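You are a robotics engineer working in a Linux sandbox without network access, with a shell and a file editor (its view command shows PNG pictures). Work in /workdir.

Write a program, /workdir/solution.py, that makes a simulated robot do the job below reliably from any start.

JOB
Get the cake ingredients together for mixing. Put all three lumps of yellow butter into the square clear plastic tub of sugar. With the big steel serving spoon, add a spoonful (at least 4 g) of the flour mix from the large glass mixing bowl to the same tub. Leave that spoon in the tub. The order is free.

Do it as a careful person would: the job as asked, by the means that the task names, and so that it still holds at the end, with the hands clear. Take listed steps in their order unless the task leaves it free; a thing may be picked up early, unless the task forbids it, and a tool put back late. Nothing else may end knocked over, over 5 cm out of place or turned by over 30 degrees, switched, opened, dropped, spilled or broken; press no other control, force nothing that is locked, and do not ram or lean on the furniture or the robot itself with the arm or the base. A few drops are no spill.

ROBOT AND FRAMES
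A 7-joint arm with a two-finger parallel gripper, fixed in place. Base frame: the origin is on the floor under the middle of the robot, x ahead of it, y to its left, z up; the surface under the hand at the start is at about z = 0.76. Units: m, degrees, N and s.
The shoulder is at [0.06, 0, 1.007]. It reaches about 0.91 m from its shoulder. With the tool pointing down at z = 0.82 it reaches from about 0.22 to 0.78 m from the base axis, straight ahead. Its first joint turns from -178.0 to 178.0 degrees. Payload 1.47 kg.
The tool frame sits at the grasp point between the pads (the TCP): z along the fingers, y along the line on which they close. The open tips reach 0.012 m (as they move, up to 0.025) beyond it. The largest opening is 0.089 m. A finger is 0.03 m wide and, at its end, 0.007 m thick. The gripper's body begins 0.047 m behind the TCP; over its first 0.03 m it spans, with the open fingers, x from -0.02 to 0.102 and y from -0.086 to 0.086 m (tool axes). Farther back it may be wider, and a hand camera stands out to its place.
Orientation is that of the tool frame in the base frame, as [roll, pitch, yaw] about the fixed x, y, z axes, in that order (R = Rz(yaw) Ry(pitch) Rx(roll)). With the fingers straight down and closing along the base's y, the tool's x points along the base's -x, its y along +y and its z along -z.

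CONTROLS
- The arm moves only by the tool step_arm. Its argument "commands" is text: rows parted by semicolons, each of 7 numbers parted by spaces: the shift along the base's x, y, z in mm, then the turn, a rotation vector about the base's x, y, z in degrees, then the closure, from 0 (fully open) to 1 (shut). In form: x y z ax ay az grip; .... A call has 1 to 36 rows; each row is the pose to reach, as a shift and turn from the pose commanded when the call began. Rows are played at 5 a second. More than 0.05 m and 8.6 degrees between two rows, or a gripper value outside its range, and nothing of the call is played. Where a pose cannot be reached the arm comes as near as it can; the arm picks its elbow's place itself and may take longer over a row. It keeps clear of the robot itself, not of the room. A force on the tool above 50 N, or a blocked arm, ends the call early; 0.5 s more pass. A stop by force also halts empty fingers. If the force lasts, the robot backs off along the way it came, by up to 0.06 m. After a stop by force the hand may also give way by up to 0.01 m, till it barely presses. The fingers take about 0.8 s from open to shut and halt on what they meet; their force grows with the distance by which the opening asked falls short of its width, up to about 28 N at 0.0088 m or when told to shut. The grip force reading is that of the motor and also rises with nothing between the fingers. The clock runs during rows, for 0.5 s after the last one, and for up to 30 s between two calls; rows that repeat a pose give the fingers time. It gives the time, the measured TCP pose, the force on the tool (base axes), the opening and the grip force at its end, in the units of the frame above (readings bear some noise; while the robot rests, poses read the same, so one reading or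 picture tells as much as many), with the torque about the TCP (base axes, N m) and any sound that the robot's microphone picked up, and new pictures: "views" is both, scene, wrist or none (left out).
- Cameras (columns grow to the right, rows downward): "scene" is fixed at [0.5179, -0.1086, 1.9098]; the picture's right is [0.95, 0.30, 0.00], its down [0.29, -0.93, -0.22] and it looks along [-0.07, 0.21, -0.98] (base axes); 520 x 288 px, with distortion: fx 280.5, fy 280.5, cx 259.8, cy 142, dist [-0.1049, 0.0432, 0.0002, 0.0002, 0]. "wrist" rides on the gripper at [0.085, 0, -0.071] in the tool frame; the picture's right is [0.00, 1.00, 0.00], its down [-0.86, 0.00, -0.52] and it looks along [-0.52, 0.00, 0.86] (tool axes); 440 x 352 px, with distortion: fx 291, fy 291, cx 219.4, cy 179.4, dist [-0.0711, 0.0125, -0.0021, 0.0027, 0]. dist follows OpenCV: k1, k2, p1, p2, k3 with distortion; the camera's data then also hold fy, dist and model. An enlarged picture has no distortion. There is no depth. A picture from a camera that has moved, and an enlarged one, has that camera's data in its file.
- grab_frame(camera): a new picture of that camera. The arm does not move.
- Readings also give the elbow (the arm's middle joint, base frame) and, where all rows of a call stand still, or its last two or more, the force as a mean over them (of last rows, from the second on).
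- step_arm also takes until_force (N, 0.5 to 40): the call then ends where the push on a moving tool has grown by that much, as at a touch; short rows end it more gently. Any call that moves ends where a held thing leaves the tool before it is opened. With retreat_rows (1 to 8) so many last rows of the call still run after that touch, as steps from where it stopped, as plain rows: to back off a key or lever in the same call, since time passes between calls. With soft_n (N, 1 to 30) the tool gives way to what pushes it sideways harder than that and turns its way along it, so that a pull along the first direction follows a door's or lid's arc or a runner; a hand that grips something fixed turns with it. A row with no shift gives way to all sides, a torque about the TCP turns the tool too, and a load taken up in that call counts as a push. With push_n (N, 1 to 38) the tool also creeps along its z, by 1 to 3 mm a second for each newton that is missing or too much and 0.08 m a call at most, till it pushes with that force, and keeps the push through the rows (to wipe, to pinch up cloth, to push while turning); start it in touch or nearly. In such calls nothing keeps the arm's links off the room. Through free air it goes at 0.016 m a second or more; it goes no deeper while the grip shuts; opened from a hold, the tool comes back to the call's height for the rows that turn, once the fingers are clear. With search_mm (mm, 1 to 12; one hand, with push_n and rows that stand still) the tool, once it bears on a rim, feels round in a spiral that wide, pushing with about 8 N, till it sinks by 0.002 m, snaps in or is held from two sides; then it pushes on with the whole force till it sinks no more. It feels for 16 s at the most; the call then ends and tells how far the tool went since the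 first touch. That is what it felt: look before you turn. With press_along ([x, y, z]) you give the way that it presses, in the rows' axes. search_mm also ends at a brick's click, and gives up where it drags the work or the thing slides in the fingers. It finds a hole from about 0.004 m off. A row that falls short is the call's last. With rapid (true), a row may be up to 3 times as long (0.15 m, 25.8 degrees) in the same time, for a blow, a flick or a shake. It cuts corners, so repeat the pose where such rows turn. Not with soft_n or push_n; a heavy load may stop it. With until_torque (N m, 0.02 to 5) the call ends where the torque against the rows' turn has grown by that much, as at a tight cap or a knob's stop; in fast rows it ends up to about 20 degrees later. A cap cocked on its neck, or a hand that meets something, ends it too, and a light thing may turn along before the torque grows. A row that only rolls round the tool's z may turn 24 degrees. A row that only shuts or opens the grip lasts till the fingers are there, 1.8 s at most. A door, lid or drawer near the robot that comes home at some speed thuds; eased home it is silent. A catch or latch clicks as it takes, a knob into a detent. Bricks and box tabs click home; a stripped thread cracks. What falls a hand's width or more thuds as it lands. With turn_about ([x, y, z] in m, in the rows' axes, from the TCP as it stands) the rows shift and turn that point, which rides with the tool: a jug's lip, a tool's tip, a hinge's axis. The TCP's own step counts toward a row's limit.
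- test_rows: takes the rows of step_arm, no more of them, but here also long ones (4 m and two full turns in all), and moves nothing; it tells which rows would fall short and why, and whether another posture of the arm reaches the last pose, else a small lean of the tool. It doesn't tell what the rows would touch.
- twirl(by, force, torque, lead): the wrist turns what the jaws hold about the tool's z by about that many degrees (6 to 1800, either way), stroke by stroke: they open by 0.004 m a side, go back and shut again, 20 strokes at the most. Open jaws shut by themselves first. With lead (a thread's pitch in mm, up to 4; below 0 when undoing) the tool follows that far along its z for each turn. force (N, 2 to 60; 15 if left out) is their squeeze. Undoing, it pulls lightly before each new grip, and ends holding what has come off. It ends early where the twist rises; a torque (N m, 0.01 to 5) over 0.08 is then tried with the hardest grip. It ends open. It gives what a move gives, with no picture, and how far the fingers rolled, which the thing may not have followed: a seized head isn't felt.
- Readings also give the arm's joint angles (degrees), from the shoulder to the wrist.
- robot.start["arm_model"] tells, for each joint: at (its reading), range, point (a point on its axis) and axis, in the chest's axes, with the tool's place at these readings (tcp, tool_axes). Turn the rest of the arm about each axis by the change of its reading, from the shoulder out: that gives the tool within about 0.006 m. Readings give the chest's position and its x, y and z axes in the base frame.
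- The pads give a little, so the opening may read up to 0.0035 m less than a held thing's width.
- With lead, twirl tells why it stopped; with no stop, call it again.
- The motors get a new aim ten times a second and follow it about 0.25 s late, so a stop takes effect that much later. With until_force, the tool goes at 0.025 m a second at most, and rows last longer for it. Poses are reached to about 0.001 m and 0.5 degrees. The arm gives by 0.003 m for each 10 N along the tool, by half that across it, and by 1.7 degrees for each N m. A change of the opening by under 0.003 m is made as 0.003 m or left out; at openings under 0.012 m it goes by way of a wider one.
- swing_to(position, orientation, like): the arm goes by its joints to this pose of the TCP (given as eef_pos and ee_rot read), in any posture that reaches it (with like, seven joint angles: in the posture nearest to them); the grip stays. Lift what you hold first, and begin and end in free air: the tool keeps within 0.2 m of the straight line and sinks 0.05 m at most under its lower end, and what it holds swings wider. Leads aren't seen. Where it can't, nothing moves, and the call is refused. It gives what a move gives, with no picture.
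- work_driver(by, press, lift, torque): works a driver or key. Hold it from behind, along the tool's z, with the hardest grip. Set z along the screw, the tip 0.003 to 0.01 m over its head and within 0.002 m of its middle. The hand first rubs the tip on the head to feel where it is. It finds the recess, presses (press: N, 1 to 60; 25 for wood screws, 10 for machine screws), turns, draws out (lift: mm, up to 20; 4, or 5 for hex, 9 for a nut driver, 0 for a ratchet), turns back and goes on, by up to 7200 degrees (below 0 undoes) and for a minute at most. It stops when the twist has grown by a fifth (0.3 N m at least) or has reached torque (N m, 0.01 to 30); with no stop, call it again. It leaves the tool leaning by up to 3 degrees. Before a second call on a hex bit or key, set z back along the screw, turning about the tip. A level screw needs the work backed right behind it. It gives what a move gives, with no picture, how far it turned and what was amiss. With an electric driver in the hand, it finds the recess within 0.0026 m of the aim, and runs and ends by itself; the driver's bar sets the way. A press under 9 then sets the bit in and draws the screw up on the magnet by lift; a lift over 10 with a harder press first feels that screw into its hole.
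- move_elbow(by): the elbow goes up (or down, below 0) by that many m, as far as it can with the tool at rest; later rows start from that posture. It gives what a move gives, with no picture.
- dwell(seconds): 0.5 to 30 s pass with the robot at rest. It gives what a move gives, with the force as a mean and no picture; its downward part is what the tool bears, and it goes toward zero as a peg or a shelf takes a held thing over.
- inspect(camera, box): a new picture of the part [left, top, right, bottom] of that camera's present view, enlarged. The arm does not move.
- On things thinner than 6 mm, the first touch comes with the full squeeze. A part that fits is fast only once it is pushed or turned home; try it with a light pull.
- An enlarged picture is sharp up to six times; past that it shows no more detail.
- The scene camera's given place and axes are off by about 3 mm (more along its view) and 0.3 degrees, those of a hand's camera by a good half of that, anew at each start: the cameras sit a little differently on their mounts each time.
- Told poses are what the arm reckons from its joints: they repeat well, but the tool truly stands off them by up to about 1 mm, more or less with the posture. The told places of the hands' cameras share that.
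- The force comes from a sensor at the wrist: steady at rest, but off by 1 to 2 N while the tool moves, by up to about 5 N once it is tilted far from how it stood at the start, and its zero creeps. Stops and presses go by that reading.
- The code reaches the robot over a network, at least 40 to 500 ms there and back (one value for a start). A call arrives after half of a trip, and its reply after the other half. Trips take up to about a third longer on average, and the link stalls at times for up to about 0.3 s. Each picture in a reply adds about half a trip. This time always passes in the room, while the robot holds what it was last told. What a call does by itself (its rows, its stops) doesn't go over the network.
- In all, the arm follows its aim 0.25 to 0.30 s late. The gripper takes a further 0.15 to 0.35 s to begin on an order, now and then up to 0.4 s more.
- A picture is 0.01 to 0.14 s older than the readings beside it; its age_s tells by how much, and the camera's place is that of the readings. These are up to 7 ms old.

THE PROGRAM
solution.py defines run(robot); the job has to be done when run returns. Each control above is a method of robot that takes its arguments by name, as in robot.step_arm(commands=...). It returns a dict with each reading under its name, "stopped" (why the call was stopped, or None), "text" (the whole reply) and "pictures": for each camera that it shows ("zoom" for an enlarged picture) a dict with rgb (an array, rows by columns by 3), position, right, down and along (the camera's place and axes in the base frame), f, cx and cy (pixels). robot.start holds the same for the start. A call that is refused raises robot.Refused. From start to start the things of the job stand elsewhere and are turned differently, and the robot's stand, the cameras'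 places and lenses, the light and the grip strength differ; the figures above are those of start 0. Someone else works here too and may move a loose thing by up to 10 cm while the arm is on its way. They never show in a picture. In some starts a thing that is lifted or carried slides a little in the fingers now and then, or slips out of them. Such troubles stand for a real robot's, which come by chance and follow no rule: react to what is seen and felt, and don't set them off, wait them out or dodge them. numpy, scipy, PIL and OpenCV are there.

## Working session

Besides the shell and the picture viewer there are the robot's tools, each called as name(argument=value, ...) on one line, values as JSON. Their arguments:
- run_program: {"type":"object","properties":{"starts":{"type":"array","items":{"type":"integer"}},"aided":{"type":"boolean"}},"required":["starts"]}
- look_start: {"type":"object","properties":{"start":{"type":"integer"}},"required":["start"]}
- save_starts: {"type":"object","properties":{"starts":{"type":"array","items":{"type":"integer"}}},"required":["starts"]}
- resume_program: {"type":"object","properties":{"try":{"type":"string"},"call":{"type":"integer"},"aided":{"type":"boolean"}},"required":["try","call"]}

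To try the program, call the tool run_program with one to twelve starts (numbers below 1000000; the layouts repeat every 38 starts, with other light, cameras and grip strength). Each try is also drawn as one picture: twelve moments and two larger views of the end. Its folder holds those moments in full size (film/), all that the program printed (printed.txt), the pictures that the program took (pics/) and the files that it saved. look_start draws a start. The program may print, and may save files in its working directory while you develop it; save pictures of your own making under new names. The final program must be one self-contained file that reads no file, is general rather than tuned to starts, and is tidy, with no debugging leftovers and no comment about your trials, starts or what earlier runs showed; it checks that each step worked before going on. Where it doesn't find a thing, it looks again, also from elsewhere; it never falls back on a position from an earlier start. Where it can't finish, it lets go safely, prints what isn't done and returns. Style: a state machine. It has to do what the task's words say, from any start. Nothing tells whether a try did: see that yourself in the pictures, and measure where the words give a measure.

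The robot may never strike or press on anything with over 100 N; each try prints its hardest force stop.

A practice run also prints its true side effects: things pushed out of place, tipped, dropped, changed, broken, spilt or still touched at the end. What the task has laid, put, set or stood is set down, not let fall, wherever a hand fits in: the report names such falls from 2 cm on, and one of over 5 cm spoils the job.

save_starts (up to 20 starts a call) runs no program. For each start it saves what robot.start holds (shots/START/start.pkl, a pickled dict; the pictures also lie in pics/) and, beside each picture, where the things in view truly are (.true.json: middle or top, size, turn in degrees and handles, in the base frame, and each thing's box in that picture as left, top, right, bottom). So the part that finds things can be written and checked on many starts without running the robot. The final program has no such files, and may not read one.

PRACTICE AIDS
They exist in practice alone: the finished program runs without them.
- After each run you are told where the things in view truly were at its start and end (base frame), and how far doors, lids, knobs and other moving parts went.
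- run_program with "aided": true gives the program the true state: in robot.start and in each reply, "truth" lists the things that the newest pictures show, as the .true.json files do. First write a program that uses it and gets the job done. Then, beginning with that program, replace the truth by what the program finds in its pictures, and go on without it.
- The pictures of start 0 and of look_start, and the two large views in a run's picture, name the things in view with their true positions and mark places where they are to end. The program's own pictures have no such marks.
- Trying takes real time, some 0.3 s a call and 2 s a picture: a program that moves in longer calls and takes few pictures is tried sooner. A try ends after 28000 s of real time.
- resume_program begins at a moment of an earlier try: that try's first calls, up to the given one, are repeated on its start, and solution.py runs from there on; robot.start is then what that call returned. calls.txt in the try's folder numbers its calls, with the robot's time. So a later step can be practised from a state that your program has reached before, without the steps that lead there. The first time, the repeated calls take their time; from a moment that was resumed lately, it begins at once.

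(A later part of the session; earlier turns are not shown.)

```bash
cd /workdir; cat src/a_base.py src/b_arm.py
```

```text
"""Put three lumps of butter, a spoonful of flour and the serving spoon into the tub of sugar.

The job is a state machine (class Job). Lengths are in m and angles in degrees, in the base frame.
"""

import itertools
from collections import Counter
from dataclasses import dataclass, replace

import cv2
import numpy as np
from scipy import ndimage
from scipy.optimize import least_squares, minimize
from scipy.spatial.transform import Rotation

TABLE = 0.76
UP = np.array([0.0, 0.0, 1.0])
TRAVEL = TABLE + 0.23  # height of the TCP at which a held lump clears the tub and the spoon
REACH = 0.98  # nothing farther from the base axis can be picked up
LUMPS = 3

TUB_RIM = TABLE + 0.142
SUGAR = TABLE + 0.02
BOWL_RIM = TABLE + 0.106
BOWL_RADIUS = 0.107
FLOUR = TABLE + 0.05

OPENING = 0.0888
JAW_ROOM = 0.024  # how much wider than a lump the jaws stand as they go round it
RELEASE_ROOM = 0.011  # how much they open to let go of it
TOUCH, FIRM, CRUSHING = 0.45, 4.8, 11.5  # squeezes on butter, in N
BUTTER_STIFFNESS = 1750.0  # N of squeeze for each m by which the jaws are asked to close
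SPOON_GAP = 0.03  # their opening round the spoon's handle
CARRY = TUB_RIM + 0.055  # height at which the spoon's head is carried
LEVEL = 2.0  # tilt at which the spoon carries flour over the table
SCOOPED = 5.0  # its tilt as it comes out of the flour
SETTLE = 14.0  # tilt at which loose flour drops off over the bowl
SPILLING = 34.0  # tilt beyond which too little of it may be left
CAMERA_ON_TOOL = np.array([0.085, 0.0, -0.071])
CAMERA_PITCH = 31.0  # the wrist camera looks this far back from the tool's z


class Trouble(Exception):
    """A step did not work; the job looks again and goes on from what it sees."""


# ---------------------------------------------------------------- geometry


def wrap(angle, period=360.0):
    return (angle + period / 2) % period - period / 2


def toward(heading, rise=0.0):
    """Unit vector(s) with this heading and this angle above the horizontal."""
    heading, rise = np.broadcast_arrays(np.radians(heading), np.radians(rise))
    return np.stack([np.cos(rise) * np.cos(heading), np.cos(rise) * np.sin(heading), np.sin(rise)], -1)


def bearing(vector):
    return float(np.degrees(np.arctan2(vector[1], vector[0])))


def level_gap(a, b):
    return float(np.hypot(a[0] - b[0], a[1] - b[1]))


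def at_height(point, z):
    return np.array([point[0], point[1], z])


def normalised(vectors):
    return vectors / np.linalg.norm(vectors, axis=-1, keepdims=True)


def grid(*axes):
    return np.array(list(itertools.product(*axes)), float)


@dataclass
class Pose:
    """A tool pose with level jaws: the camera is on the heading's side, and the fingers lean that way."""

    p: np.ndarray
    heading: float
    lean: float = 0.0

    @property
    def axes(self):
        x, z = toward(self.heading, self.lean), toward(self.heading, self.lean - 90)
        return np.column_stack([x, np.cross(z, x), z])

    def to_base(self, points):
        return self.p + points @ self.axes.T

    def to_tool(self, points):
        return (points - self.p) @ self.axes

    def shifted(self, shift):
        return replace(self, p=self.p + shift)

    def backed(self, distance):
        return self.shifted(-distance * self.axes[:, 2])

    @classmethod
    def of(cls, position, axes):
        heading = wrap(bearing(axes[:, 1]) + 90)
        return cls(position, heading, float(np.degrees(np.arctan2(axes[:, 2] @ toward(heading), -axes[2, 2]))))

    @classmethod
    def holding(cls, on_tool, place, heading, lean):
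        """The pose that brings a point which rides on the tool to this place."""
        return cls(place - cls(np.zeros(3), heading, lean).to_base(on_tool), heading, lean)

    @classmethod
    def viewing(cls, target, distance, heading, lean):
        """The pose from which the wrist camera has the target in the middle of its picture."""
        camera = target - distance * toward(heading, lean - CAMERA_PITCH - 90)
        return cls.holding(CAMERA_ON_TOOL, camera, heading, lean)


def finger_reach(gap):
    """How far the fingertips stand out beyond the TCP."""
    return 0.026 - 0.0135 * (gap / OPENING) ** 3


def finger_points(gap):
    """Points on the fingers and their linkage, in tool axes."""
    half, tip = gap / 2, finger_reach(gap)
    knuckle = np.array([0.055 + 0.35 * gap, -0.037 - 3.4 * gap**2])
    link = np.vstack([np.linspace([half + 0.016, tip - 0.04], knuckle, 8), np.linspace(knuckle, [0.052, -0.08], 4)])
    side = np.vstack([
        grid((-0.016, 0, 0.016), [half + 0.007], tip - np.linspace(0, 0.037, 5)),
        grid((-0.009, 0.009), [half + 0.013], tip - np.linspace(0.008, 0.04, 4)),
        [(x, y, z) for x in (-0.007, 0.007) for y, z in link],
    ])
    return np.vstack([side, side * [1, -1, 1]])


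def hand_points(gap):
    """Points on the whole hand: fingers, body, connector box and camera."""
    return np.vstack([
        finger_points(gap),
        grid((-0.021, 0.021), np.linspace(-0.052, 0.052, 11), [-0.045]),
        grid((-0.027, 0.027), np.linspace(-0.052, 0.052, 5), [-0.075]),
        grid((-0.038, 0.038), (-0.045, 0, 0.045), (-0.12, -0.16)),
        grid((-0.057, -0.035), (-0.022, 0, 0.022), (-0.078, -0.118)),
        grid([0.074], (-0.015, 0, 0.015), [-0.074]),
        grid([0.1], (-0.015, 0, 0.015), [-0.06]),
        grid([0.114], (-0.015, 0, 0.015), [-0.085]),
    ])


# ---------------------------------------------------------------- the things


@dataclass
class Lump:
    """A lump of butter as a rounded block (a superellipsoid) that stands on the table."""

    centre: np.ndarray
    yaw: float = 0.0
    half: tuple = (0.021, 0.021, 0.024)

    POWER = 2.8

    @property
    def axes(self):
        return np.column_stack([toward(self.yaw), toward(self.yaw + 90), UP])

    def extent(self, directions):
        """How far it reaches from its centre along each direction."""
        dual = self.POWER / (self.POWER - 1)
        return (np.abs(directions @ self.axes * self.half) ** dual).sum(-1) ** (1 / dual)

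    def slant(self, direction):
        """Angle between a direction and the line through the two points that flat jaws touch along it."""
        local = direction @ self.axes * self.half
        touch = self.axes @ (self.half * np.sign(local) * np.abs(local) ** (1 / (self.POWER - 1)))
        return float(np.degrees(np.arccos(min(normalised(touch) @ direction, 1.0))))

    def surface(self):
        rays = toward(*grid(range(0, 360, 30), range(-90, 91, 30)).T)
        rays /= ((np.abs(rays) ** self.POWER).sum(-1) ** (1 / self.POWER))[:, None]
        return self.centre + (rays * self.half) @ self.axes.T


@dataclass
class Tub:
    """The tapered tub with rounded corners; its centre is given at the height of the rim."""

    centre: np.ndarray
    yaw: float

    @staticmethod
    def outline(yaw, half):
        """Points round a square with the rim's rounded corners, from its middle."""
        angles = np.radians(np.arange(2.5, 360, 5))
        power = 4.75
        radii = half / (np.abs(np.cos(angles)) ** power + np.abs(np.sin(angles)) ** power) ** (1 / power)
        return radii[:, None] * toward(yaw + np.degrees(angles))

    def outside_wall(self, points):
        """Level distance from the inner face of the wall, below zero within the tub."""
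        local = np.abs((points - self.centre) @ np.column_stack([toward(self.yaw), toward(self.yaw + 90)]))
        half = np.interp(points[..., 2], (SUGAR, TUB_RIM), (0.047, 0.055))
        corner = np.interp(points[..., 2], (SUGAR, TUB_RIM), (0.018, 0.024))
        beyond = local - (half - corner)[..., None]
        return np.linalg.norm(np.maximum(beyond, 0), axis=-1) + np.minimum(beyond.max(-1), 0) - corner

    def clearance(self, points):
        level = np.abs(self.outside_wall(points) - 0.0045) - 0.0045
        above = points[..., 2] - TUB_RIM
        return np.where(above > 0, np.hypot(np.maximum(level, 0), above), np.maximum(level, above))

    def corners(self):
        return [wrap(self.yaw + 45 + 90 * k) for k in range(4)]

    def corner_near(self, heading):
        return heading + wrap(self.yaw + 45 - heading, 90)

    def spot(self, heading, distance, z):
        return at_height(self.centre + distance * toward(heading), z)


@dataclass
class Spoon:
    """The serving spoon; heading and tilt are those of the way from its head to the end of its handle."""

    centre: np.ndarray
    heading: float
    tilt: float

    TIP, HEAD, END = -0.1225, -0.087, 0.1255
    STATIONS = (-0.1225, -0.087, -0.045, -0.02, 0.002, 0.024, 0.044, 0.064, 0.084, 0.104, 0.117, 0.1255)
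    HALF_WIDTH = (0.006, 0.02, 0.0028, 0.0028, 0.0033, 0.004, 0.005, 0.0062, 0.0075, 0.0082, 0.0078, 0.003)
    ARCH = (0.001, -0.001, 0.003, 0.0058, 0.0065, 0.0058, 0.0035, 0.0005, -0.0022, -0.004, -0.0042, -0.0042)

    @property
    def axes(self):
        along, up = toward(self.heading, self.tilt), toward(self.heading, self.tilt + 90)
        return np.column_stack([along, np.cross(up, along), up])

    @classmethod
    def resting(cls, middle, radius, floor, heading, offset, station):
        """In a vessel: its tip is at the height of the floor, and this station is on the rim round the middle,
        with the handle so far to the left of it."""
        rim = middle + 0.003 * UP + offset * toward(heading + 90) + np.sqrt(radius**2 - offset**2) * toward(heading)
        length, _, arch = cls.local(station) - cls.local(cls.TIP)
        tilt = np.degrees(np.arcsin(min((rim[2] - floor) / length, 1.0)) - np.arctan2(arch, length))
        return cls(rim - cls(np.zeros(3), heading, tilt).point(station), heading, tilt)

    @classmethod
    def half_width(cls, station):
        return np.interp(station, cls.STATIONS, cls.HALF_WIDTH)

    @classmethod
    def local(cls, station, across=0.0):
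        station, across = np.broadcast_arrays(station, across)
        return np.stack([station, across, np.interp(station, cls.STATIONS, cls.ARCH)], -1)

    def point(self, station, across=0.0):
        return self.centre + self.local(station, across) @ self.axes.T


@dataclass
class SpoonHold:
    """How the spoon sits in the fingers: by how much it is steeper than the tool leans.

    The handle tapers, so it is held by the front edges of the pads, and there it swivels when it slides.
    """

    pitch: float

    STATION = 0.016
    PIVOT = np.array([0.018, 0.0, 0.006])

    def spoon(self, pose):
        spoon = Spoon(np.zeros(3), pose.heading, pose.lean + self.pitch)
        return replace(spoon, centre=pose.to_base(self.PIVOT) - spoon.point(self.STATION))

    def pose(self, station, place, heading, tilt):
        """The tool pose that brings a station of the spoon to this place, with this heading and tilt."""
        pose = Pose(np.zeros(3), heading, tilt - self.pitch)
        return pose.shifted(place - self.spoon(pose).point(station))

    def outline(self):
        """Points on the spoon, in tool axes."""
        pose, stations = Pose(np.zeros(3), 0.0), np.arange(Spoon.TIP, Spoon.END, 0.005)
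        points = self.spoon(pose).point(stations, np.outer([-1, 0, 1], Spoon.half_width(stations)))
        return pose.to_tool(points.reshape(-1, 3))


def bowl_clearance(bowl, points):
    level = np.linalg.norm((points - bowl)[..., :2], axis=-1) - BOWL_RADIUS
    return np.hypot(np.maximum(level, 0), np.maximum(points[..., 2] - BOWL_RIM, 0))


# ---------------------------------------------------------------- the arm


class Kinematics:
    """The arm's model, used to tell which poses are in comfortable reach."""

    STRETCHED = 34.0  # least angle of the elbow that leaves some reach in hand

    def __init__(self, start):
        model, chest = start["arm_model"], np.array(start["chest axes"])
        self.points = np.array(start["chest position"]) + np.array(model["point"]) @ chest
        self.axes = normalised(np.array(model["axis"]) @ chest)
        self.at = np.array(model["at"])
        self.tcp = np.array(start["eef_pos"])
        self.tool = Rotation.from_euler("xyz", start["ee_rot"], degrees=True).as_matrix()
        self.low, self.high = (np.array(model["range"]) + [12, -12]).T
        self.low[3] = self.STRETCHED
        self.shoulder = self.points[0]

    def azimuth(self, point):
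        return bearing(point - self.shoulder)

    def forward(self, angles):
        """The TCP, the tool's axes, and the point and the axis of each joint."""
        turn, shift, points, axes = np.eye(3), np.zeros(3), [], []
        steps = Rotation.from_rotvec(self.axes * np.radians(angles - self.at)[:, None]).as_matrix()
        for point, axis, step in zip(self.points, self.axes, steps):
            points.append(turn @ point + shift)
            axes.append(turn @ axis)
            shift, turn = shift + turn @ (point - step @ point), turn @ step
        return turn @ self.tcp + shift, turn @ self.tool, np.array(points), np.array(axes)

    def solve(self, pose):
        """Joint angles for the pose with the elbow up, or None."""
        azimuth, goal = self.azimuth(pose.p), pose.axes
        angles = np.clip([azimuth, 25, 0, 90, 0, 60, wrap(azimuth - pose.heading)], self.low, self.high)
        for _ in range(40):
            tcp, tool, points, axes = self.forward(angles)
            error = np.r_[pose.p - tcp, 0.2 * Rotation.from_matrix(goal @ tool.T).as_rotvec()]
            if np.linalg.norm(error) < 0.001:
                return angles
            jacobian = np.hstack([np.cross(axes, tcp - points), 0.2 * axes]).T
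            free = np.array([1, 1, 0.1, 1, 1, 1, 1.0])
            step = free * (jacobian.T @ np.linalg.solve(jacobian * free @ jacobian.T + 2e-4 * np.eye(6), error))
            step = np.degrees(step)
            angles = np.clip(angles + step * min(1.0, 25 / np.abs(step).max()), self.low, self.high)
        return None

    def reaches(self, *poses):
        return all(self.solve(pose) is not None for pose in poses)

    def raised(self, pose, z):
        """The pose at this height or above, drawn in toward the shoulder as far as the reach demands."""
        high = replace(pose, p=at_height(pose.p, max(z, pose.p[2])))
        for inward in np.arange(0, 0.2, 0.015):
            drawn = high.shifted(-inward * toward(self.azimuth(pose.p)))
            if self.reaches(drawn):
                return drawn
        return high

    def hidden(self, angles, eye, targets):
        """Which of the targets the arm hides from an eye."""
        tcp, tool, points, _ = self.forward(angles)
        chain = [points[0] - 0.27 * UP, points[0], points[2], points[3], points[5], points[6], tcp - 0.06 * tool[:, 2]]
        radii = (0.075, 0.09, 0.075, 0.085, 0.06, 0.052)
        balls = np.vstack([np.linspace(a, b, 10) for a, b in zip(chain, chain[1:])]) - eye
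        rays = normalised(targets - eye)
        off_ray = (balls**2).sum(-1) - (rays @ balls.T) ** 2
        return (off_ray < np.repeat(radii, 10) ** 2).any(-1)


def closure(gap):
    return min(max(1 - gap / OPENING, 0.0), 1.0)


class Arm:
    """Moves the tool along smooth paths and keeps the newest readings."""

    ROW_TIME = 0.2
    MOST_ROWS = 36
    LEAST_STEP = 0.0032  # of the jaws

    def __init__(self, robot):
        self.robot = robot
        self.model = Kinematics(robot.start)
        self.asked = OPENING
        self.reading = robot.start
        self.aim = self.measured()

    def measured(self):
        turn = Rotation.from_euler("xyz", self.reading["ee_rot"], degrees=True)
        return np.array(self.reading["eef_pos"], float), turn.as_matrix()

    @property
    def pose(self):
        return Pose.of(*self.aim)

    @property
    def angles(self):
        return np.array(self.reading["joint angles"])

    @property
    def gap(self):
        return self.reading["finger_gap"]

    @property
    def squeeze(self):
        return self.reading["grasp_force"]

    def look(self, camera):
        return View(self.robot.grab_frame(camera=camera)["pictures"][camera])

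    def enlarge(self, camera, view, target, radius):
        """An enlarged picture of what lies within the radius of the target, or None if it is out of view."""
        half = radius * view.f / np.linalg.norm(target - view.eye)
        middle = view.project(target)
        if not view.contains(middle):
            return None
        box = np.clip([middle - half, middle + half], 0, view.size).round().astype(int).ravel().tolist()
        return View(self.robot.inspect(camera=camera, box=box)["pictures"]["zoom"])

    def play(self, rows, **options):
        """Run rows of (position, axes); returns whether the last one was reached."""
        position, axes = self.aim
        text = "; ".join(
            " ".join(f"{value:.3f}" for value in (
                *(1000 * (p - position)), *Rotation.from_matrix(r @ axes.T).as_rotvec(degrees=True), closure(self.asked)))
            for p, r in rows)
        self.reading = self.robot.step_arm(commands=text, **options)
        position, axes = self.measured()
        miss = np.linalg.norm(position - rows[-1][0])
        twist = np.degrees(Rotation.from_matrix(axes @ rows[-1][1].T).magnitude())
        arrived = not self.reading["stopped"] and miss < 0.004 and twist < 2
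        self.aim = rows[-1] if arrived else (position, axes)
        if "left the tool" in (self.reading["stopped"] or ""):
            raise Trouble("the held thing slipped out of the fingers")
        return arrived

    def rows_along(self, poses, speed, turn_rate):
        """Rows that follow straight legs between the poses, starting and ending gently."""
        knots = np.array([[*pose.p, pose.heading, pose.lean] for pose in [self.pose, *poses]])
        knots[:, 3] = np.unwrap(knots[:, 3], period=360)
        legs = np.diff(knots, axis=0)
        spans = np.maximum(np.linalg.norm(legs[:, :3], axis=1) / speed, np.hypot(legs[:, 3], legs[:, 4]) / turn_rate)
        clock = np.r_[0, np.cumsum(spans + 1e-6)]
        count = int(np.ceil(clock[-1] / self.ROW_TIME)) + 2
        pace = np.minimum(np.minimum(np.arange(1, count + 1), np.arange(count, 0, -1)), 3)
        times = clock[-1] * np.cumsum(pace) / pace.sum()
        values = np.column_stack([np.interp(times, clock, column) for column in knots.T])
        return [(row[:3], Pose(row[:3], *row[3:]).axes) for row in values]

    def move(self, *poses, speed=0.2, turn_rate=38.0):
        rows = self.rows_along(poses, speed, turn_rate)
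        rows.append(rows[-1])
        for first in range(0, len(rows), self.MOST_ROWS):
            if not self.play(rows[first:first + self.MOST_ROWS]):
                raise Trouble(f"the arm did not reach its pose ({self.reading['stopped'] or 'it fell short'})")

    def feel(self, pose, force):
        """Move slowly to the pose; returns False if a touch ended the move first."""
        return self.play(self.rows_along([pose], 0.04, 20.0)[:self.MOST_ROWS], until_force=force)

    def travel(self, pose, height=TRAVEL, **pace):
        """Go up, round the shoulder to above the pose, and down to it; the wrist turns the way that it has room."""
        polar = []
        for end, turned in ((self.pose, -self.angles[6]), (pose, 0.0)):
            end = self.model.raised(end, height)
            azimuth = self.model.azimuth(end.p)
            polar.append([azimuth, level_gap(end.p, self.model.shoulder), end.p[2],
                          turned + wrap(end.heading - azimuth - turned), end.lean])
        arc = [Pose(at_height(self.model.shoulder + radius * toward(azimuth), z), azimuth + turn, lean)
               for azimuth, radius, z, turn, lean in np.linspace(*polar, 9)]
        self.move(*arc, pose, **pace)

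    def rise(self, height):
        """Go straight up by this much, or by as much of it as is in reach."""
        for pose in (self.pose.shifted(share * height * UP) for share in (1, 0.6, 0.3)):
            if self.model.reaches(pose):
                return self.move(pose, speed=0.08)

    def raise_elbow(self):
        """In free air, swing the elbow back up if it has drifted to one side; the tool ends where it was."""
        angles = self.model.solve(self.pose)
        if abs(self.angles[2]) > 20 and angles is not None:
            turn = Rotation.from_matrix(self.aim[1]).as_euler("xyz", degrees=True)
            self.reading = self.robot.swing_to(position=self.aim[0].tolist(), orientation=turn.tolist(), like=angles.tolist())
            self.aim = self.measured()

    def rest(self, seconds):
        self.reading = self.robot.dwell(seconds=seconds)

    def ask_gap(self, gap):
        """Have the jaws go to this opening along with the next move."""
        self.asked = float(np.clip(gap, 0, OPENING))

    def set_gap(self, *gaps):
        """Take the jaws to these openings, one after the other, with the arm at rest."""
        self.ask_gap(gaps[-1])
        self.reading = self.robot.step_arm(commands="; ".join(f"0 0 0 0 0 0 {closure(gap):.4f}" for gap in gaps))
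        if self.reading["stopped"]:
            self.aim = self.measured()

    def close_gently(self, width):
        """Close on a soft thing that is no wider than this, until the jaws hold it firmly without crushing it.

        The jaws are steady at a light touch and in a firm hold, but hunt in between. So they feel for the touch
        in fine steps, each by way of a wider opening, and go on from there in one stride.
        """
        self.set_gap(width)
        for _ in range(90):
            if self.asked < 0.022:
                break
            if self.squeeze < TOUCH:
                self.set_gap(self.asked + self.LEAST_STEP, self.asked - 0.0005)
            elif self.squeeze < FIRM:
                self.set_gap(self.asked - max((8.0 - self.squeeze) / BUTTER_STIFFNESS, self.LEAST_STEP))
            elif self.squeeze > CRUSHING:
                self.set_gap(self.asked + self.LEAST_STEP)
            else:
                return
        raise Trouble("the fingers found nothing to hold")
```

```bash
cd /workdir; cat src/c_view.py src/d_find.py
```

```text
# ---------------------------------------------------------------- seeing


class View:
    """A picture together with its camera."""

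    def __init__(self, picture):
        self.rgb = picture["rgb"].astype(np.float32) / 255
        self.size = np.array(self.rgb.shape[1::-1])
        self.eye = np.array(picture["position"], float)
        self.axes = np.column_stack([picture["right"], picture["down"], picture["along"]])
        self.f = picture["f"]
        self.matrix = np.array([[self.f, 0, picture["cx"]], [0, picture.get("fy", self.f), picture["cy"]], [0, 0, 1]])
        self.dist = np.array(picture.get("dist", np.zeros(5)), float)

    def project(self, points):
        local = (points - self.eye) @ self.axes
        depth = np.maximum(local[..., 2], 1e-3)
        x, y = np.clip(local[..., 0] / depth, -1.5, 1.5), np.clip(local[..., 1] / depth, -1.5, 1.5)
        k1, k2, p1, p2, k3 = self.dist
        r2 = x * x + y * y
        gain = 1 + r2 * (k1 + r2 * (k2 + r2 * k3))
        bent = np.stack([x * gain + 2 * p1 * x * y + p2 * (r2 + 2 * x * x),
                         y * gain + 2 * p2 * x * y + p1 * (r2 + 2 * y * y)], -1)
        return bent * np.diag(self.matrix)[:2] + self.matrix[:2, 2]

    def rays(self, pixels):
        flat = cv2.undistortPoints(np.reshape(pixels, (-1, 1, 2)).astype(float), self.matrix, self.dist)[:, 0]
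        return normalised(np.column_stack([flat, np.ones(len(flat))]) @ self.axes.T)

    def at_level(self, pixel, z):
        ray = self.rays(pixel)[0]
        return self.eye + ray * (z - self.eye[2]) / min(ray[2], -1e-3)

    def contains(self, pixels, border=0):
        return ((pixels >= border) & (pixels <= self.size - 1 - border)).all(-1)

    def sample(self, image, points, outside=0.0):
        """Values of a one-channel image, of this picture's size, where it shows the points."""
        pixels = self.project(points)
        flat = pixels.reshape(-1, 2).T[::-1]
        return ndimage.map_coordinates(image, flat, np.float32, order=1, cval=outside).reshape(pixels.shape[:-1])

    def cover(self, *bodies):
        """A mask of what these bodies, each given as points, take up in the picture."""
        mask = np.zeros(self.rgb.shape[:2], np.float32)
        for points in bodies:
            cv2.fillConvexPoly(mask, cv2.convexHull(self.project(points).astype(np.int32)), 1.0)
        return mask

    def smooth(self, sigma=0.8):
        return cv2.GaussianBlur(self.rgb, (0, 0), sigma)


class Plan:
    """A square, level map round a centre, on to which pictures are laid."""

    def __init__(self, centre, radius, step):
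        self.step = step
        ticks = np.arange(-round(radius / step), round(radius / step) + 1) * step
        x, y = np.meshgrid(ticks, ticks)
        self.points = at_height(centre, 0) + np.stack([x, y, np.zeros_like(x)], -1)

    def lay(self, view, image, z):
        pixels = view.project(self.points + z * UP).astype(np.float32)
        return cv2.remap(image.astype(np.float32), pixels, None, cv2.INTER_LINEAR)

    def mean_over(self, image, offsets):
        """For each place, the mean of the map at these offsets from it."""
        cells = np.round(offsets[:, :2] / self.step).astype(int)
        half = np.abs(cells).max()
        kernel = np.zeros((2 * half + 1, 2 * half + 1), np.float32)
        np.add.at(kernel, (cells[:, 1] + half, cells[:, 0] + half), 1 / len(cells))
        return cv2.filter2D(image.astype(np.float32), -1, kernel, borderType=cv2.BORDER_CONSTANT)

    def peaks(self, score, spacing, least):
        """Row and column of the local maxima within reach, the highest first."""
        top = (score == ndimage.maximum_filter(score, int(2 * spacing / self.step))) & (score > least)
        top &= np.linalg.norm(self.points, axis=-1) < REACH
        return sorted(map(tuple, np.argwhere(top)), key=lambda cell: -score[cell])


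def disc(radius):
    return cv2.getStructuringElement(cv2.MORPH_ELLIPSE, (2 * int(round(radius)) + 1,) * 2)


def rings(*radii):
    return np.vstack([radius * toward(np.arange(0, 360, 6)) for radius in radii])


def ramp(values, low, high):
    return np.clip((values - low) / (high - low), 0, 1).astype(np.float32)


def climb(score, first, steps):
    """The values near the first ones that give the highest score, and that score."""
    simplex = np.vstack([np.zeros(len(first)), np.eye(len(first))])
    fit = minimize(lambda x: -score(first + x * steps), simplex[0], method="Nelder-Mead",
                   options={"initial_simplex": simplex, "xatol": 0.05, "fatol": 0.002})
    return first + fit.x * steps, -fit.fun


def hue(rgb):
    """From 0 for red to 1 for yellow; neither shade nor sheen changes it."""
    red, green, blue = np.moveaxis(rgb, -1, 0)
    return (green - blue) / np.maximum(red - blue, 0.02)


def wood_mask(rgb):
    red, blue, tone = rgb[..., 0], rgb[..., 2], hue(rgb)
    return (red - blue > 0.13 * red + 0.02) & (tone > 0.1) & (tone < 0.62) & (red > 0.2)


def wood_median(rgb, values, usual):
    """The median of some values over the wood in a picture, which tells the picture's colour cast."""
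    wood = wood_mask(rgb) & (rgb[..., 0] < 0.98)
    return np.median(values[wood]) if wood.mean() > 0.02 else usual


def yellowness(rgb):
    """How much yellower than the wood a pixel is: about 0.12 for butter, also where it is overexposed."""
    red, green, blue = np.moveaxis(rgb, -1, 0)
    table = wood_median(rgb, hue(rgb), 0.36)
    pale = ((red > 0.92 * green) & (red > blue)) * ramp(blue / (green + 0.01), 0.3, 0.45)
    blown = ramp(np.minimum(red, green), 0.93, 0.98) * ramp(green - blue, 0.0, 0.04)
    return np.maximum(pale * (green - blue - table * (red - blue)) / (red + 0.1), 0.13 * blown).astype(np.float32)


def butter_mask(rgb):
    """Pixels that are yellow, or so bright that no colour is left."""
    return (yellowness(rgb) > 0.05) | ((rgb[..., :2].min(-1) > 0.9) & (rgb[..., 1] > rgb[..., 2] - 0.01))


def greyness(rgb):
    """Near 1 for flour, sugar and steel; near 0 for wood and for dark or coloured things."""
    spread = (rgb.max(-1) - rgb.min(-1)) / (rgb.max(-1) + 0.02)
    return ramp(spread, 0.45, 0.25) * ramp(rgb.max(-1), 0.2, 0.3)


def likely_places(view, hidden):
    """Places in the scene picture that look like lumps, like the tub and like the bowl, the likeliest first."""
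    plan = Plan(np.zeros(2), REACH + 0.1, 0.005)

    def ranked(score, z, spacing, least):
        places = [at_height(plan.points[cell], z) for cell in plan.peaks(score, spacing, least)]
        return [place for place in places if not hidden(place)]

    rgb = plan.lay(view, view.rgb, TABLE + 0.026)
    yellow, around = yellowness(rgb), rings(0.04, 0.048)
    wood = wood_mask(rgb) & (yellow < 0.06)
    wood_around = plan.mean_over(wood, around)
    core = cv2.blur(cv2.erode(rgb[..., 1], disc(1)), (3, 3))
    brighter = core * wood_around / (plan.mean_over(rgb[..., 1] * wood, around) + 0.01)
    lump = cv2.GaussianBlur(yellow, (0, 0), 1.4) - np.maximum(plan.mean_over(yellow, around), 0)
    lump *= ramp(wood_around, 0.2, 0.8) * ramp(brighter, 1.0, 1.5)

    rgb = plan.lay(view, view.rgb, TABLE + 0.07)
    cool = ramp(rgb[..., 2] / (rgb[..., 0] + 0.02), 0.3, 0.9) * ramp(rgb[..., 2] / (rgb[..., 0] + 0.02), 1.4, 1.2)
    around = rings(0.1, 0.11)
    tub = plan.mean_over(cool, rings(0.015, 0.03, 0.045)) - plan.mean_over(cool, around)
    tub *= plan.mean_over(wood_mask(rgb), around) * plan.mean_over(greyness(rgb), rings(0.015, 0.03, 0.045))

    rgb = plan.lay(view, view.rgb, FLOUR)
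    flour = greyness(rgb) * (rgb[..., 0] > 0.93 * rgb.max(-1))
    bowl = plan.mean_over(flour, rings(0.02, 0.04, 0.06, 0.075)) ** 2 - plan.mean_over(flour, rings(0.125, 0.14))
    return ranked(lump, TABLE + 0.024, 0.022, 0.03), ranked(tub, TUB_RIM, 0.07, 0.03), ranked(bowl, FLOUR, 0.1, 0.3)


def find_tub(view, near, radius, screens=()):
    """The tub within the radius of a place, found by the outer edge of its pale rim; None if it is not there.

    The screens are bodies that hide a part of the picture.
    """
    lip, half = TUB_RIM - 0.005, 0.0642
    hidden = cv2.dilate(view.cover(*screens), disc(3))
    rgb = view.smooth()
    blue = np.log(rgb[..., 2] + 0.1)
    coolness = np.log(rgb[..., 2] + 0.1) - np.log(rgb[..., 0] + 0.1)
    coolness += max(-0.72 - wood_median(rgb, coolness, -0.8), 0)

    def share(values, band=0.0015):
        middle = np.array([values[0], values[1], values[3]])
        on, out = (middle + Tub.outline(values[2], half + side * band) for side in (-1, 1))
        brighter = np.tanh((view.sample(blue, on, np.nan) - view.sample(blue, out, np.nan)) / 0.3)
        pale = ramp(np.abs(view.sample(coolness, on) - 0.03), 0.45, 0.25)
        seen = 1 - view.sample(hidden, on)
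        return np.mean(np.nan_to_num(brighter * pale) * seen) / max(seen.mean(), 0.55) - ((values[3] - lip) / 0.03) ** 2

    plan = Plan(near, radius + 0.09, 0.002)
    laid, yaws = plan.lay(view, np.clip(blue, -1.2, 0) + np.clip(coolness, -0.6, 0.1), lip), np.arange(0, 90, 6)
    scores = np.array([plan.mean_over(laid, Tub.outline(yaw, half - 0.003))
                       - plan.mean_over(laid, Tub.outline(yaw, half + 0.003)) for yaw in yaws])
    within = np.linalg.norm((plan.points - near)[..., :2], axis=-1) < radius
    starts = [np.array([*plan.points[cell][:2], yaws[scores[(..., *cell)].argmax()], lip])
              for cell in plan.peaks(scores.max(0) * within, 0.008, 0.0)[:15]]
    if not starts:
        return None
    steps = np.array([0.002, 0.002, 3, 0.003])
    rough, _ = climb(lambda values: share(values, 0.003), max(starts, key=lambda values: share(values, 0.003)), steps)
    values, score = climb(share, rough, steps / 2)
    return Tub(at_height(values, TUB_RIM), wrap(values[2], 90)) if score > 0.42 else None


def find_lumps(view, z=TABLE + 0.024):
    """Sightings of everything with a lump's colour, size and shape whose middle is at about this height."""
    rgb = view.smooth(0.7)
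    yellow = yellowness(rgb)
    mask = ndimage.binary_fill_holes(ndimage.binary_opening(butter_mask(rgb), disc(1)))
    depth = ndimage.distance_transform_edt(mask)
    labels, _ = ndimage.label(mask)
    found = []
    for label, box in enumerate(ndimage.find_objects(labels), 1):
        blob = labels[box] == label
        corner = np.array([box[1].start, box[0].start])
        place = view.at_level(corner + np.array(blob.shape[::-1]) / 2, z)
        scale = view.f / ((place - view.eye) @ view.axes[:, 2])
        thickest = depth[box][blob].max()
        if not 0.011 < thickest / scale < 0.04:
            continue
        cores, count = ndimage.label(blob & (depth[box] > 0.7 * thickest))
        owner = cores[tuple(ndimage.distance_transform_edt(cores == 0, return_indices=True)[1])]
        for core in range(1, count + 1):
            part = np.pad(blob & (owner == core), 1).astype(np.uint8)
            part = cv2.morphologyEx(part, cv2.MORPH_OPEN, disc(0.4 * thickest))[1:-1, 1:-1] > 0
            pixels = np.argwhere(part)[:, ::-1] + corner
            if not 0.0007 < len(pixels) / scale**2 < 0.0042 or np.mean(yellow[box][part] > 0.075) < 0.3:
                continue
            outline = cv2.convexHull(pixels.astype(np.int32))[:, 0]
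            if len(pixels) > 0.85 * cv2.contourArea(outline):
                found.append(Sighting(view, outline, view.at_level(pixels.mean(0), z)))
    return found


@dataclass
class Sighting:
    """A lump's outline in one picture."""

    view: View
    outline: np.ndarray
    centre: np.ndarray

    def planes(self):
        """Outward normals of planes through the camera that touch the outline."""
        rays = self.view.rays(self.outline)
        middle = normalised(rays.mean(0))
        first = normalised(np.cross(middle, self.view.axes[:, 1]))
        sideways = toward(np.arange(0, 360, 12))[:, :2] @ np.array([first, np.cross(middle, first)])
        spread = (rays / (rays @ middle)[:, None]) @ sideways.T
        whole = self.view.contains(self.outline[spread.argmax(0)], border=2)
        return normalised(sideways - np.outer(spread.max(0) + 0.5 / self.view.f, middle))[whole]

    def lump(self):
        """The rounded block on the table that touches these planes; it is taken to be about as tall as long."""
        normals = self.planes()

        def block(values):
            height = 1.08 * max(values[3:])
            return Lump(at_height(values, TABLE + height), 1000 * values[2], (*values[3:], height))

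        def misses(values):
            guess = block(values)
            gaps = normals @ (guess.centre - self.view.eye) + guess.extent(normals)
            return 1000 * np.r_[gaps, 0.2 * (values[3:] - 0.021)]

        fits = [least_squares(misses, [*self.centre[:2], yaw / 1000, 0.023, 0.019], loss="soft_l1", x_scale=0.001)
                for yaw in (0, 45, 90, 135)]
        return block(min(fits, key=lambda fit: fit.cost).x)


def find_bowl(view, near, radius):
    """The likeliest middle of the glass bowl's rim within the radius of a place, and how well it fits."""
    rgb = view.smooth()
    blue = np.log(rgb[..., 2] + 0.1)

    def share(values, band):
        on, out = (values + rings(BOWL_RADIUS + side * band) for side in (-1, 1))
        step = view.sample(blue, on, np.nan) - view.sample(blue, out, np.nan)
        return np.mean(np.nan_to_num(np.tanh(step / 0.15))) - ((values[2] - BOWL_RIM) / 0.03) ** 2

    plan = Plan(near, radius + 0.12, 0.002)
    laid = plan.lay(view, np.clip(blue, -1.2, 0), BOWL_RIM)
    scores = plan.mean_over(laid, rings(BOWL_RADIUS - 0.003)) - plan.mean_over(laid, rings(BOWL_RADIUS + 0.003))
    within = np.linalg.norm((plan.points - near)[..., :2], axis=-1) < radius
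    starts = [at_height(plan.points[cell], BOWL_RIM) for cell in plan.peaks(scores * within, 0.006, 0.0)[:15]]
    rough = max(starts + [at_height(near, BOWL_RIM)], key=lambda values: share(values, 0.003))
    values, score = climb(lambda values: share(values, 0.002), rough, np.full(3, 0.002))
    return at_height(values, BOWL_RIM), score


class Handle:
    """Tells how well the spoon's handle, a pale strip that widens toward its end, fits a picture."""

    STATIONS = np.arange(-0.03, 0.115, 0.005)

    def __init__(self, view):
        self.view = view
        self.blue = np.log(view.smooth(0.7)[..., 2] + 0.1)

    def shade(self, points):
        return self.view.sample(self.blue, points, np.nan)

    def sides(self, spoon, stations=STATIONS, shifts=np.zeros(3)):
        """How much paler it is than what lies on both sides; one value for each shift of the spoon."""
        half = spoon.half_width(stations)
        across = np.vstack([np.outer([-0.6, -0.3, 0, 0.3, 0.6], half), half + 0.0012, -half - 0.0012])
        shades = self.shade(shifts[..., None, None, :] + spoon.point(stations, across))
        steps = shades[..., :5, :].mean(-2, keepdims=True) - shades[..., 5:, :]
        return np.nan_to_num(np.tanh(steps / 0.3)).mean((-2, -1))

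    def match(self, spoon):
        across = np.array([[-0.003], [0], [0.003]])
        before, beyond = (self.shade(spoon.point(spoon.END - 0.001 + side * np.arange(0.001, 0.008, 0.001), across))
                          for side in (-1, 1))
        return 0.8 * self.sides(spoon) + 0.2 * np.nan_to_num(np.tanh((before.mean() - beyond.mean()) / 0.6))


def find_spoon(view, bowl):
    """The likeliest spoon that stands in the bowl with its handle on the rim, and how well it fits."""
    handle = Handle(view)

    def resting(values):
        return Spoon.resting(bowl, BOWL_RADIUS - 0.006, TABLE + 0.006, *values)

    def fit(values):
        return handle.match(resting(values)) - ((values[2] - 0.07) / 0.14) ** 2

    guesses = []
    for heading in range(0, 360, 3):
        offsets = np.arange(-0.03, 0.031, 0.002)
        scores = handle.sides(resting((heading, 0, 0.07)), handle.STATIONS[:-4:2], np.outer(offsets, toward(heading + 90)))
        guesses.append((scores.max(), heading, offsets[scores.argmax()]))
    starts = [np.array([heading, offset, station]) for _, heading, offset in sorted(guesses)[-4:]
              for station in np.arange(0.012, 0.105, 0.004)]
    values, score = climb(fit, max(starts, key=fit), np.array([2, 0.002, 0.003]))
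    return resting(values), score


def find_load(view, pose):
    """How the held spoon sits in the fingers if it carries flour; None if its head shows bare.

    Between the fingers the head mirrors the shaded foot of a heap, as a dark band right behind the bright neck.
    """
    shade = np.log(view.smooth(0.7).max(-1) + 0.05)
    across = np.arange(-0.004, 0.0041, 0.001)[:, None, None] + np.array([[-0.002], [0], [0.002]])

    def darkening(hold):
        neck, band = (view.sample(shade, hold.spoon(pose).point(np.arange(*stations, 0.002), across), np.nan)
                      for stations in ((-0.046, -0.028), (-0.062, -0.05)))
        return np.nan_to_num(neck.mean((1, 2), keepdims=True) - band).mean((1, 2)).max()

    hold = max(map(SpoonHold, np.arange(-4, 38, 0.5)), key=darkening)
    return hold if darkening(hold) > 0.48 else None


def shows_handle(view, tub, heading):
    """Whether a strip as wide as the handle, and unlike what lies on both sides, stands out of the tub this way."""
    stations = np.arange(0.06, 0.116, 0.004)
    half = Spoon.half_width(stations)
    across = np.vstack([np.outer([-0.7, 0, 0.7], half), half + 0.003, -half - 0.003])
    guesses = grid(heading + np.arange(-24, 25, 6), np.arange(-0.03, 0.031, 0.002), (0.01, 0.03, 0.05))
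    points = np.array([Spoon.resting(tub.centre, 0.064, SUGAR + 0.01, *guess).point(stations, across) for guess in guesses])
    colours = np.stack([view.sample(channel, points, np.nan) for channel in np.log(view.smooth(0.7) + 0.1).transpose(2, 0, 1)], -1)
    from_sides = np.linalg.norm(colours[:, :3, None] - colours[:, None, 3:], axis=-1).mean(1).min(1)
    between_sides = np.linalg.norm(colours[:, 3] - colours[:, 4], axis=-1)
    return np.nan_to_num(np.tanh((from_sides - 0.5 * between_sides) / 0.25)).mean(-1).max() > 0.6


def shows_butter(view, lump):
    """Whether the picture shows butter where the lump should be."""
    core = lump.centre + 0.55 * (lump.surface() - lump.centre)
    return view.sample(butter_mask(view.smooth()).astype(np.float32), core).mean() > 0.8


def butter_in(view, tub):
    """Places on the tub's floor that the picture shows covered with butter, one for each 0.25 square cm."""
    places = tub.spot(0, 0, SUGAR + 0.028) + grid(*[np.arange(-0.07, 0.071, 0.005)] * 2, [0])
    places = places[tub.outside_wall(places) < 0.004]
    return places[view.sample(yellowness(view.smooth(1.5)), places) > 0.06]


def clutter(view, but_for=None):
    """Where the picture shows anything but smooth wood and the one given lump, with a margin."""
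    rgb = view.smooth()
    logs = np.log(rgb + 0.1)
    edges = np.hypot(cv2.Sobel(logs, -1, 1, 0), cv2.Sobel(logs, -1, 0, 1)).max(-1) / 8
    taken = (~wood_mask(rgb) | (edges > 0.07) | (yellowness(rgb) > 0.06)).astype(np.uint8)
    margin = 0.005 * view.f / (view.eye[2] - TABLE)
    if but_for is not None:
        outline = cv2.convexHull(view.project(but_for.surface()).astype(np.int32))
        cv2.fillConvexPoly(taken, outline, 0)
        cv2.polylines(taken, [outline], True, 0, int(2 * margin) + 4)
    return cv2.dilate(cv2.morphologyEx(taken, cv2.MORPH_CLOSE, disc(2 * margin)), disc(margin)).astype(np.float32)
```

```bash
cd /workdir; cat src/e_plan.py; cat devsrc/shim.py; cat tmp/show.py; cat tmp/ed.py
```

```text
# ---------------------------------------------------------------- planning


def cheapest(options, feasible, what):
    """The first feasible option in the order of cost; options are (cost, option) pairs."""
    for _, option in sorted(options, key=lambda pair: pair[0]):
        if feasible(option):
            return option
    raise Trouble(f"no way was found to {what}")


def plan_overlook(model, target, distance):
    """A pose high above the table from which the wrist camera sees the target."""
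    azimuth = model.azimuth(target)
    poses = [Pose.viewing(target, distance, azimuth, lean) for lean in (20, 5, 35, 50, 65)]
    return cheapest(enumerate(model.raised(pose, TRAVEL + 0.02) for pose in poses), model.reaches, "look there")


def plan_lump_grip(model, lump, views, tub, bowl):
    """The grip across a narrow side of the lump that keeps the hand farthest from everything else."""
    masks = [(view, clutter(view, lump)) for view in views]
    lifts = np.outer(np.arange(0, 0.15, 0.02), UP)
    options = []
    for side, lean in grid(range(0, 360, 15), (-30, -15, 0, 15, 25, 35, 45, 55)):
        heading, skew = lump.yaw + side, wrap(side, 90)
        turn = abs(wrap(heading - model.azimuth(lump.centre)))
        width = 2 * lump.extent(toward(heading + 90))
        pose = Pose(lump.centre, heading, lean).backed(0.014)
        points = np.vstack([hand_points(width + JAW_ROOM), finger_points(width)])
        too_low = max(TABLE + 0.006 - pose.to_base(points)[:, 2].min(), 0)
        if turn > 150 or width > 0.064 or too_low > 0.009:
            continue
        pose = pose.shifted(too_low * UP)
        hand = pose.to_base(points)
        swept = (hand + lifts[:, None]).reshape(-1, 3)
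        room = min(tub.clearance(swept).min(), 1.0 if bowl is None else bowl_clearance(bowl, swept).min())
        covered = np.array([view.sample(mask, swept, 1.0) for view, mask in masks])
        exposed = np.interp(swept[:, 2] - TABLE, (0.06, 0.14, 0.23, 0.26), (1, 0.5, 0.2, 0))
        hidden = covered.min(0) * exposed
        cost = (2 * hidden.max() + 30 * hidden.mean() + 5 * (covered * exposed).mean() + 10 * ramp(room, 0.016, 0)
                + 60 * max(width - 0.042, 0) + abs(skew) / 25 + (lump.slant(toward(heading + 90)) / 10) ** 2
                + 100 * too_low + abs(lean - 10) / 60 + (turn / 130) ** 2)
        if room > 0.003:
            options.append((cost, (pose, width)))
    return cheapest(options, lambda option: model.reaches(option[0], option[0].shifted(0.08 * UP)), "grip the lump")


def lowest_clear(tub, points, margin):
    """How far points above the tub can go straight down before they come within the margin of its wall."""
    drops = np.arange(0, 0.25, 0.002)
    clear = tub.clearance(points - drops[:, None, None] * UP).min(-1) >= margin
    return drops[np.argmin(clear) - 1] if not clear.all() else drops[-1]


def plan_release(model, tub, held, gap, butter, spoon_heading):
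    """The pose that brings the held lump (points in tool axes) lowest over a free part of the tub's floor,
    away from the corner that the spoon's tip will need."""
    hand = hand_points(gap + RELEASE_ROOM)
    options = []
    for heading, (lean, distance) in itertools.product(tub.corners(), grid((-20, -10, 0, 10, 20), np.arange(-0.03, 0.031, 0.01))):
        turn = abs(wrap(heading - model.azimuth(tub.centre)))
        if turn > 140:
            continue
        high = Pose.holding(held.mean(0), tub.spot(heading, distance, TRAVEL), heading, lean)
        lump = high.to_base(held)
        drop = min(lowest_clear(tub, high.to_base(hand), 0.004), lowest_clear(tub, lump, 0.004))
        fall = lump[:, 2].min() - drop - SUGAR
        crowd = np.sum(np.linalg.norm((butter - lump.mean(0))[:, :2], axis=1) < 0.028)
        in_the_way = 0 if spoon_heading is None else max(-distance * toward(heading) @ toward(spoon_heading), 0)
        cost = 100 * fall + 0.02 * crowd - 30 * abs(distance) + 80 * in_the_way + (turn / 200) ** 2
        if fall < 0.065:
            options.append((cost, high.shifted(-drop * UP)))
    return cheapest(options, lambda pose: model.reaches(pose, pose.shifted(0.1 * UP)), "lower the lump into the tub")


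def within_reach(model, hold, station, place, heading, tilt):
    """The pose that brings a station of the spoon to a place, tilted no more beyond this than the reach demands."""
    poses = (hold.pose(station, place, heading, tilt + more) for more in range(0, 31, 3))
    return cheapest(enumerate(poses), model.reaches, "reach there with the spoon")


def plan_spoon_grip(model, spoon):
    """The hold and its pose. A tool that leans less than the spoon has the head in its camera's view."""
    def feasible(option):
        hold, pose = option
        return model.reaches(pose, pose.backed(0.06), hold.pose(Spoon.HEAD, dug_out(spoon), spoon.heading, SCOOPED))

    holds = [SpoonHold(pitch) for pitch in range(6, -9, -2)]
    poses = [hold.pose(hold.STATION, spoon.point(hold.STATION), spoon.heading, spoon.tilt) for hold in holds]
    return cheapest(enumerate(zip(holds, poses)), feasible, "grip the spoon")


def dug_out(spoon):
    """Where the head of a spoon that is stuck in the flour comes out of it."""
    return at_height(spoon.point(Spoon.HEAD) - 0.025 * toward(spoon.heading), BOWL_RIM)


def plan_dig(model, hold, pose):
    """Poses that draw the buried head up and out of the flour until the spoon is nearly level."""
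    spoon = hold.spoon(pose)
    places, tilts = np.linspace(spoon.point(Spoon.HEAD), dug_out(spoon), 4), np.linspace(spoon.tilt, SCOOPED, 4)
    return [within_reach(model, hold, Spoon.HEAD, place, spoon.heading, tilt) for place, tilt in zip(places[1:], tilts[1:])]


def plan_plunge(model, hold, bowl, heading):
    """Poses that take the held spoon's tip from above the bowl steeply into the flour, and push it on
    under the flour until the handle is down on the rim."""
    steps = ((0.02, 0.085, 52), (-0.012, 0.016, 52), (-0.056, 0.014, 34))
    return [within_reach(model, hold, Spoon.TIP, at_height(bowl + distance * toward(heading), TABLE + height), heading, tilt)
            for distance, height, tilt in steps]


def over_bowl(model, bowl):
    return at_height(bowl - 0.045 * toward(model.azimuth(bowl)), CARRY)


def plan_turn(model, hold, pose, bowl, heading, tilt=SETTLE):
    """Poses that raise the spoon's head over the bowl and turn the spoon about it to this heading."""
    azimuth = model.azimuth(bowl)
    first, last = (azimuth + wrap(one - azimuth) for one in (pose.heading, heading))
    return [within_reach(model, hold, Spoon.HEAD, over_bowl(model, bowl), one, tilt)
            for one in np.linspace(first, last, int(abs(last - first) / 20) + 2)]


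def plan_carry(model, hold, start, tub, heading):
    """Poses that take the spoon's head from a place straight to above the tub, as level as they can."""
    places = np.linspace(start, tub.spot(heading, -0.022, CARRY), 4)
    return [within_reach(model, hold, Spoon.HEAD, place, heading, LEVEL) for place in places]


def plan_pour(model, hold, tub, heading):
    """From flat to steep within the tub: the head sinks below the rim as it tilts."""
    steps = ((-0.042, 0.0, 12), (-0.04, -0.02, 24), (-0.038, -0.04, 40), (-0.035, -0.05, 60))
    return [within_reach(model, hold, Spoon.TIP, tub.spot(heading, distance, TUB_RIM + height), heading, tilt)
            for distance, height, tilt in steps]


def plan_heading(model, hold, bowl, tub, butter):
    """The corner of the tub over which the handle is to point, so that the spoon gets there as level as it can
    and its tip finds room; None if the flour can't be brought there."""
    start, options = over_bowl(model, tub.centre if bowl is None else bowl), []
    for heading in tub.corners():
        turns = [wrap(heading - model.azimuth(place)) for place in (start, tub.centre)]
        if max(np.abs(turns)) > 150:
            continue
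        try:
            tilt = max(hold.spoon(pose).tilt for pose in plan_carry(model, hold, start, tub, heading))
            plan_pour(model, hold, tub, heading)
        except Trouble:
            continue
        crowd = np.sum(np.linalg.norm((butter - tub.spot(heading, -0.04, 0))[:, :2], axis=1) < 0.022)
        options.append((tilt / 5 + crowd / 25 + abs(abs(turns[0]) - 70) / 90, heading))
    return min(options)[1] if options else None


def plan_spoon_rest(model, tub, hold, heading):
    """The pose, as near as the hand allows to how the spoon will lie, that brings its tip down to the sugar."""
    hand, outline = hand_points(SPOON_GAP), hold.outline()
    options = []
    for distance, tilt in grid(np.arange(-0.052, -0.029, 0.004), range(40, 63, 2)):
        high = hold.pose(Spoon.TIP, tub.spot(heading, distance, TUB_RIM), heading, tilt)
        drop = min(lowest_clear(tub, high.to_base(hand), 0.004), lowest_clear(tub, high.to_base(outline), 0.0),
                   TUB_RIM - SUGAR + 0.005)
        low = high.shifted(-drop * UP)
        options.append((hold.spoon(low).centre[2] - drop, low))
    return cheapest(options, model.reaches, "stand the spoon in the tub")


def plan_spoon_lean(tub, hold, pose):
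    """From a pose with the spoon's tip down, the one that leans it as far toward the rim as the hand allows."""
    hand, outline, spoon = hand_points(SPOON_GAP), hold.outline(), hold.spoon(pose)
    for tilt in np.arange(spoon.tilt, 30, -1.0):
        lower = hold.pose(Spoon.TIP, spoon.point(Spoon.TIP), spoon.heading, tilt)
        upper = lower.to_base(outline[outline[:, 0] > -0.03])
        if tub.clearance(lower.to_base(hand)).min() < 0.003 or tub.clearance(upper).min() < 0.003:
            break
        pose = lower
    return pose


# ---- practice shim
import builtins, traceback, time as _time, functools
_log=open('log.txt','w')
def log(*a): builtins.print(*a,file=_log,flush=True)
def print(*a): log('!!',*a); builtins.print(*a)
np.set_printoptions(precision=3,suppress=True,linewidth=200)
class Spy:
    def __init__(s,robot): s.r=robot; s.n=0; s.start=robot.start; s.Refused=robot.Refused; s.truth=robot.start.get('truth')
    def __getattr__(s,name):
        def call(**kw):
            s.n+=1; r=getattr(s.r,name)(**kw)
            if 'eef_pos' in r and name!='grab_frame':
                ask=f" ask {(1-float(kw['commands'].split()[-1]))*OPENING:.4f}" if 'commands' in kw else ''
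                log(f"  {s.n} {name} t{r['time']} p{r['eef_pos']} rot{r['ee_rot']} F{r.get('mean force',r['ft_force']) if name=='dwell' else r['ft_force']}{' M%s'%r['moment'] if name=='dwell' else ''} gap {r['finger_gap']} sq {r['grasp_force']}{ask} q{np.round(r['joint angles']).astype(int).tolist()}",(r['stopped'] or '').split(';')[0])
            else: log(f"  {s.n} {name} {kw.get('camera','')}")
            for line in r['text'].split('\n'):
                if any(w in line for w in ('sound','short','thud','heard')): log('     >>',line)
            if r.get('truth') and r.get('pictures'):
                s.truth=r['truth']
                log('     T',' | '.join(f"{t['name'].split()[-1]} {t['centre']} y{t.get('yaw')} t{t.get('tilt')}" for t in r['truth'] if any(w in t['name'] for w in ('butter piece','plastic tub','serving spoon'))))
                sp=[t for t in r['truth'] if 'serving spoon' in t['name']]; job=s.job
                if sp and job.hold is not None:
                    ps=job.arm.pose; t=sp[0]
                    log('     H',(1000*ps.to_tool(np.array(t['centre']))).round(1),'pitch %.0f'%(t['tilt']-ps.lean),'yaw %.0f'%wrap(t['yaw']+180-ps.heading),'tilt',t['tilt'],'| believed',(1000*ps.to_tool(job.hold.spoon(ps).centre)).round(1),job.hold)
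            return r
        return call
def _wrap(name,fn):
    @functools.wraps(fn)
    def state(self):
        log('STATE',name,'cpu %.1f'%_time.process_time())
        nxt=fn(self)
        log('   ->',{'survey':lambda:(self.tub,self.bowl,self.target,len(self.butter)),'size_up_lump':lambda:(self.lump,self.grip),'carry_lump':lambda:self.tub,'carry_spoon':lambda:(self.tub,self.hold),'scoop':lambda:self.hold,'level_spoon':lambda:self.hold,'size_up_spoon':lambda:(self.bowl,self.spoon),'grip_spoon':lambda:self.hold,'pour':lambda:self.flour_in}.get(name,lambda:'')())
        return nxt
    return state
for _n in 'survey search size_up_lump grip_lump carry_lump release_lump size_up_spoon grip_spoon scoop level_spoon carry_spoon pour refill leave_spoon check recover give_up'.split():
    if hasattr(Job,_n): setattr(Job,_n,_wrap(_n,getattr(Job,_n)))
SETUP=lambda job:None
def run(robot):
    try:
        spy=Spy(robot); spy.job=Job(spy); SETUP(spy.job); spy.job.run()
    except Exception: traceback.print_exc(file=_log); _log.flush(); builtins.print('CRASH')
import sys,re
av=[x for x in sys.argv if x!="-q"]; run=av[1]; a=int(av[2]) if len(av)>2 else 0; b=int(av[3]) if len(av)>3 else 10**9
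n=0; last={}
for l in open(f'runs/{run}/log.txt'):
    l=l.rstrip()
    m=re.match(r'  (\d+) (\w+)',l)
    if m: n=int(m[1])
    if not a<=n<=b: continue
    if m and m[2] in('inspect',): continue
    if l.startswith('     T'):
        items=l[7:].split(' | '); new=[i for i in items if i not in last]; last.update({i:1 for i in items})
        if new: print('     T',' | '.join(new))
        continue
    l=re.sub(r'np\.float64\((-?\d+\.?\d{0,3})\d*(e-\d+)?\)',r'\1',l).replace('array','').replace('step_arm ','').replace('centre=','').replace('heading','h')
    l=re.sub(r' cpu [\d.]+','',l); l=re.sub(r'(\.\d{3})\d+',r'\1',l)
    if '-q' not in sys.argv: l=re.sub(r' q\[.*?\]','',l)
    if l.strip()=='->': continue
    print(l[:230])
def sub(path, old, new):
    s=open(path).read(); assert s.count(old)==1,(path,old,s.count(old)); open(path,'w').write(s.replace(old,new))
def between(path, a, b, new):
    s=open(path).read(); i=s.index(a); j=s.index(b,i) if b else len(s); open(path,'w').write(s[:i]+new+s[j:])
A,B,C,D,P,J=['/workdir/src/'+n for n in ('a_base.py','b_arm.py','c_view.py','d_find.py','e_plan.py','f_job.py')]
```

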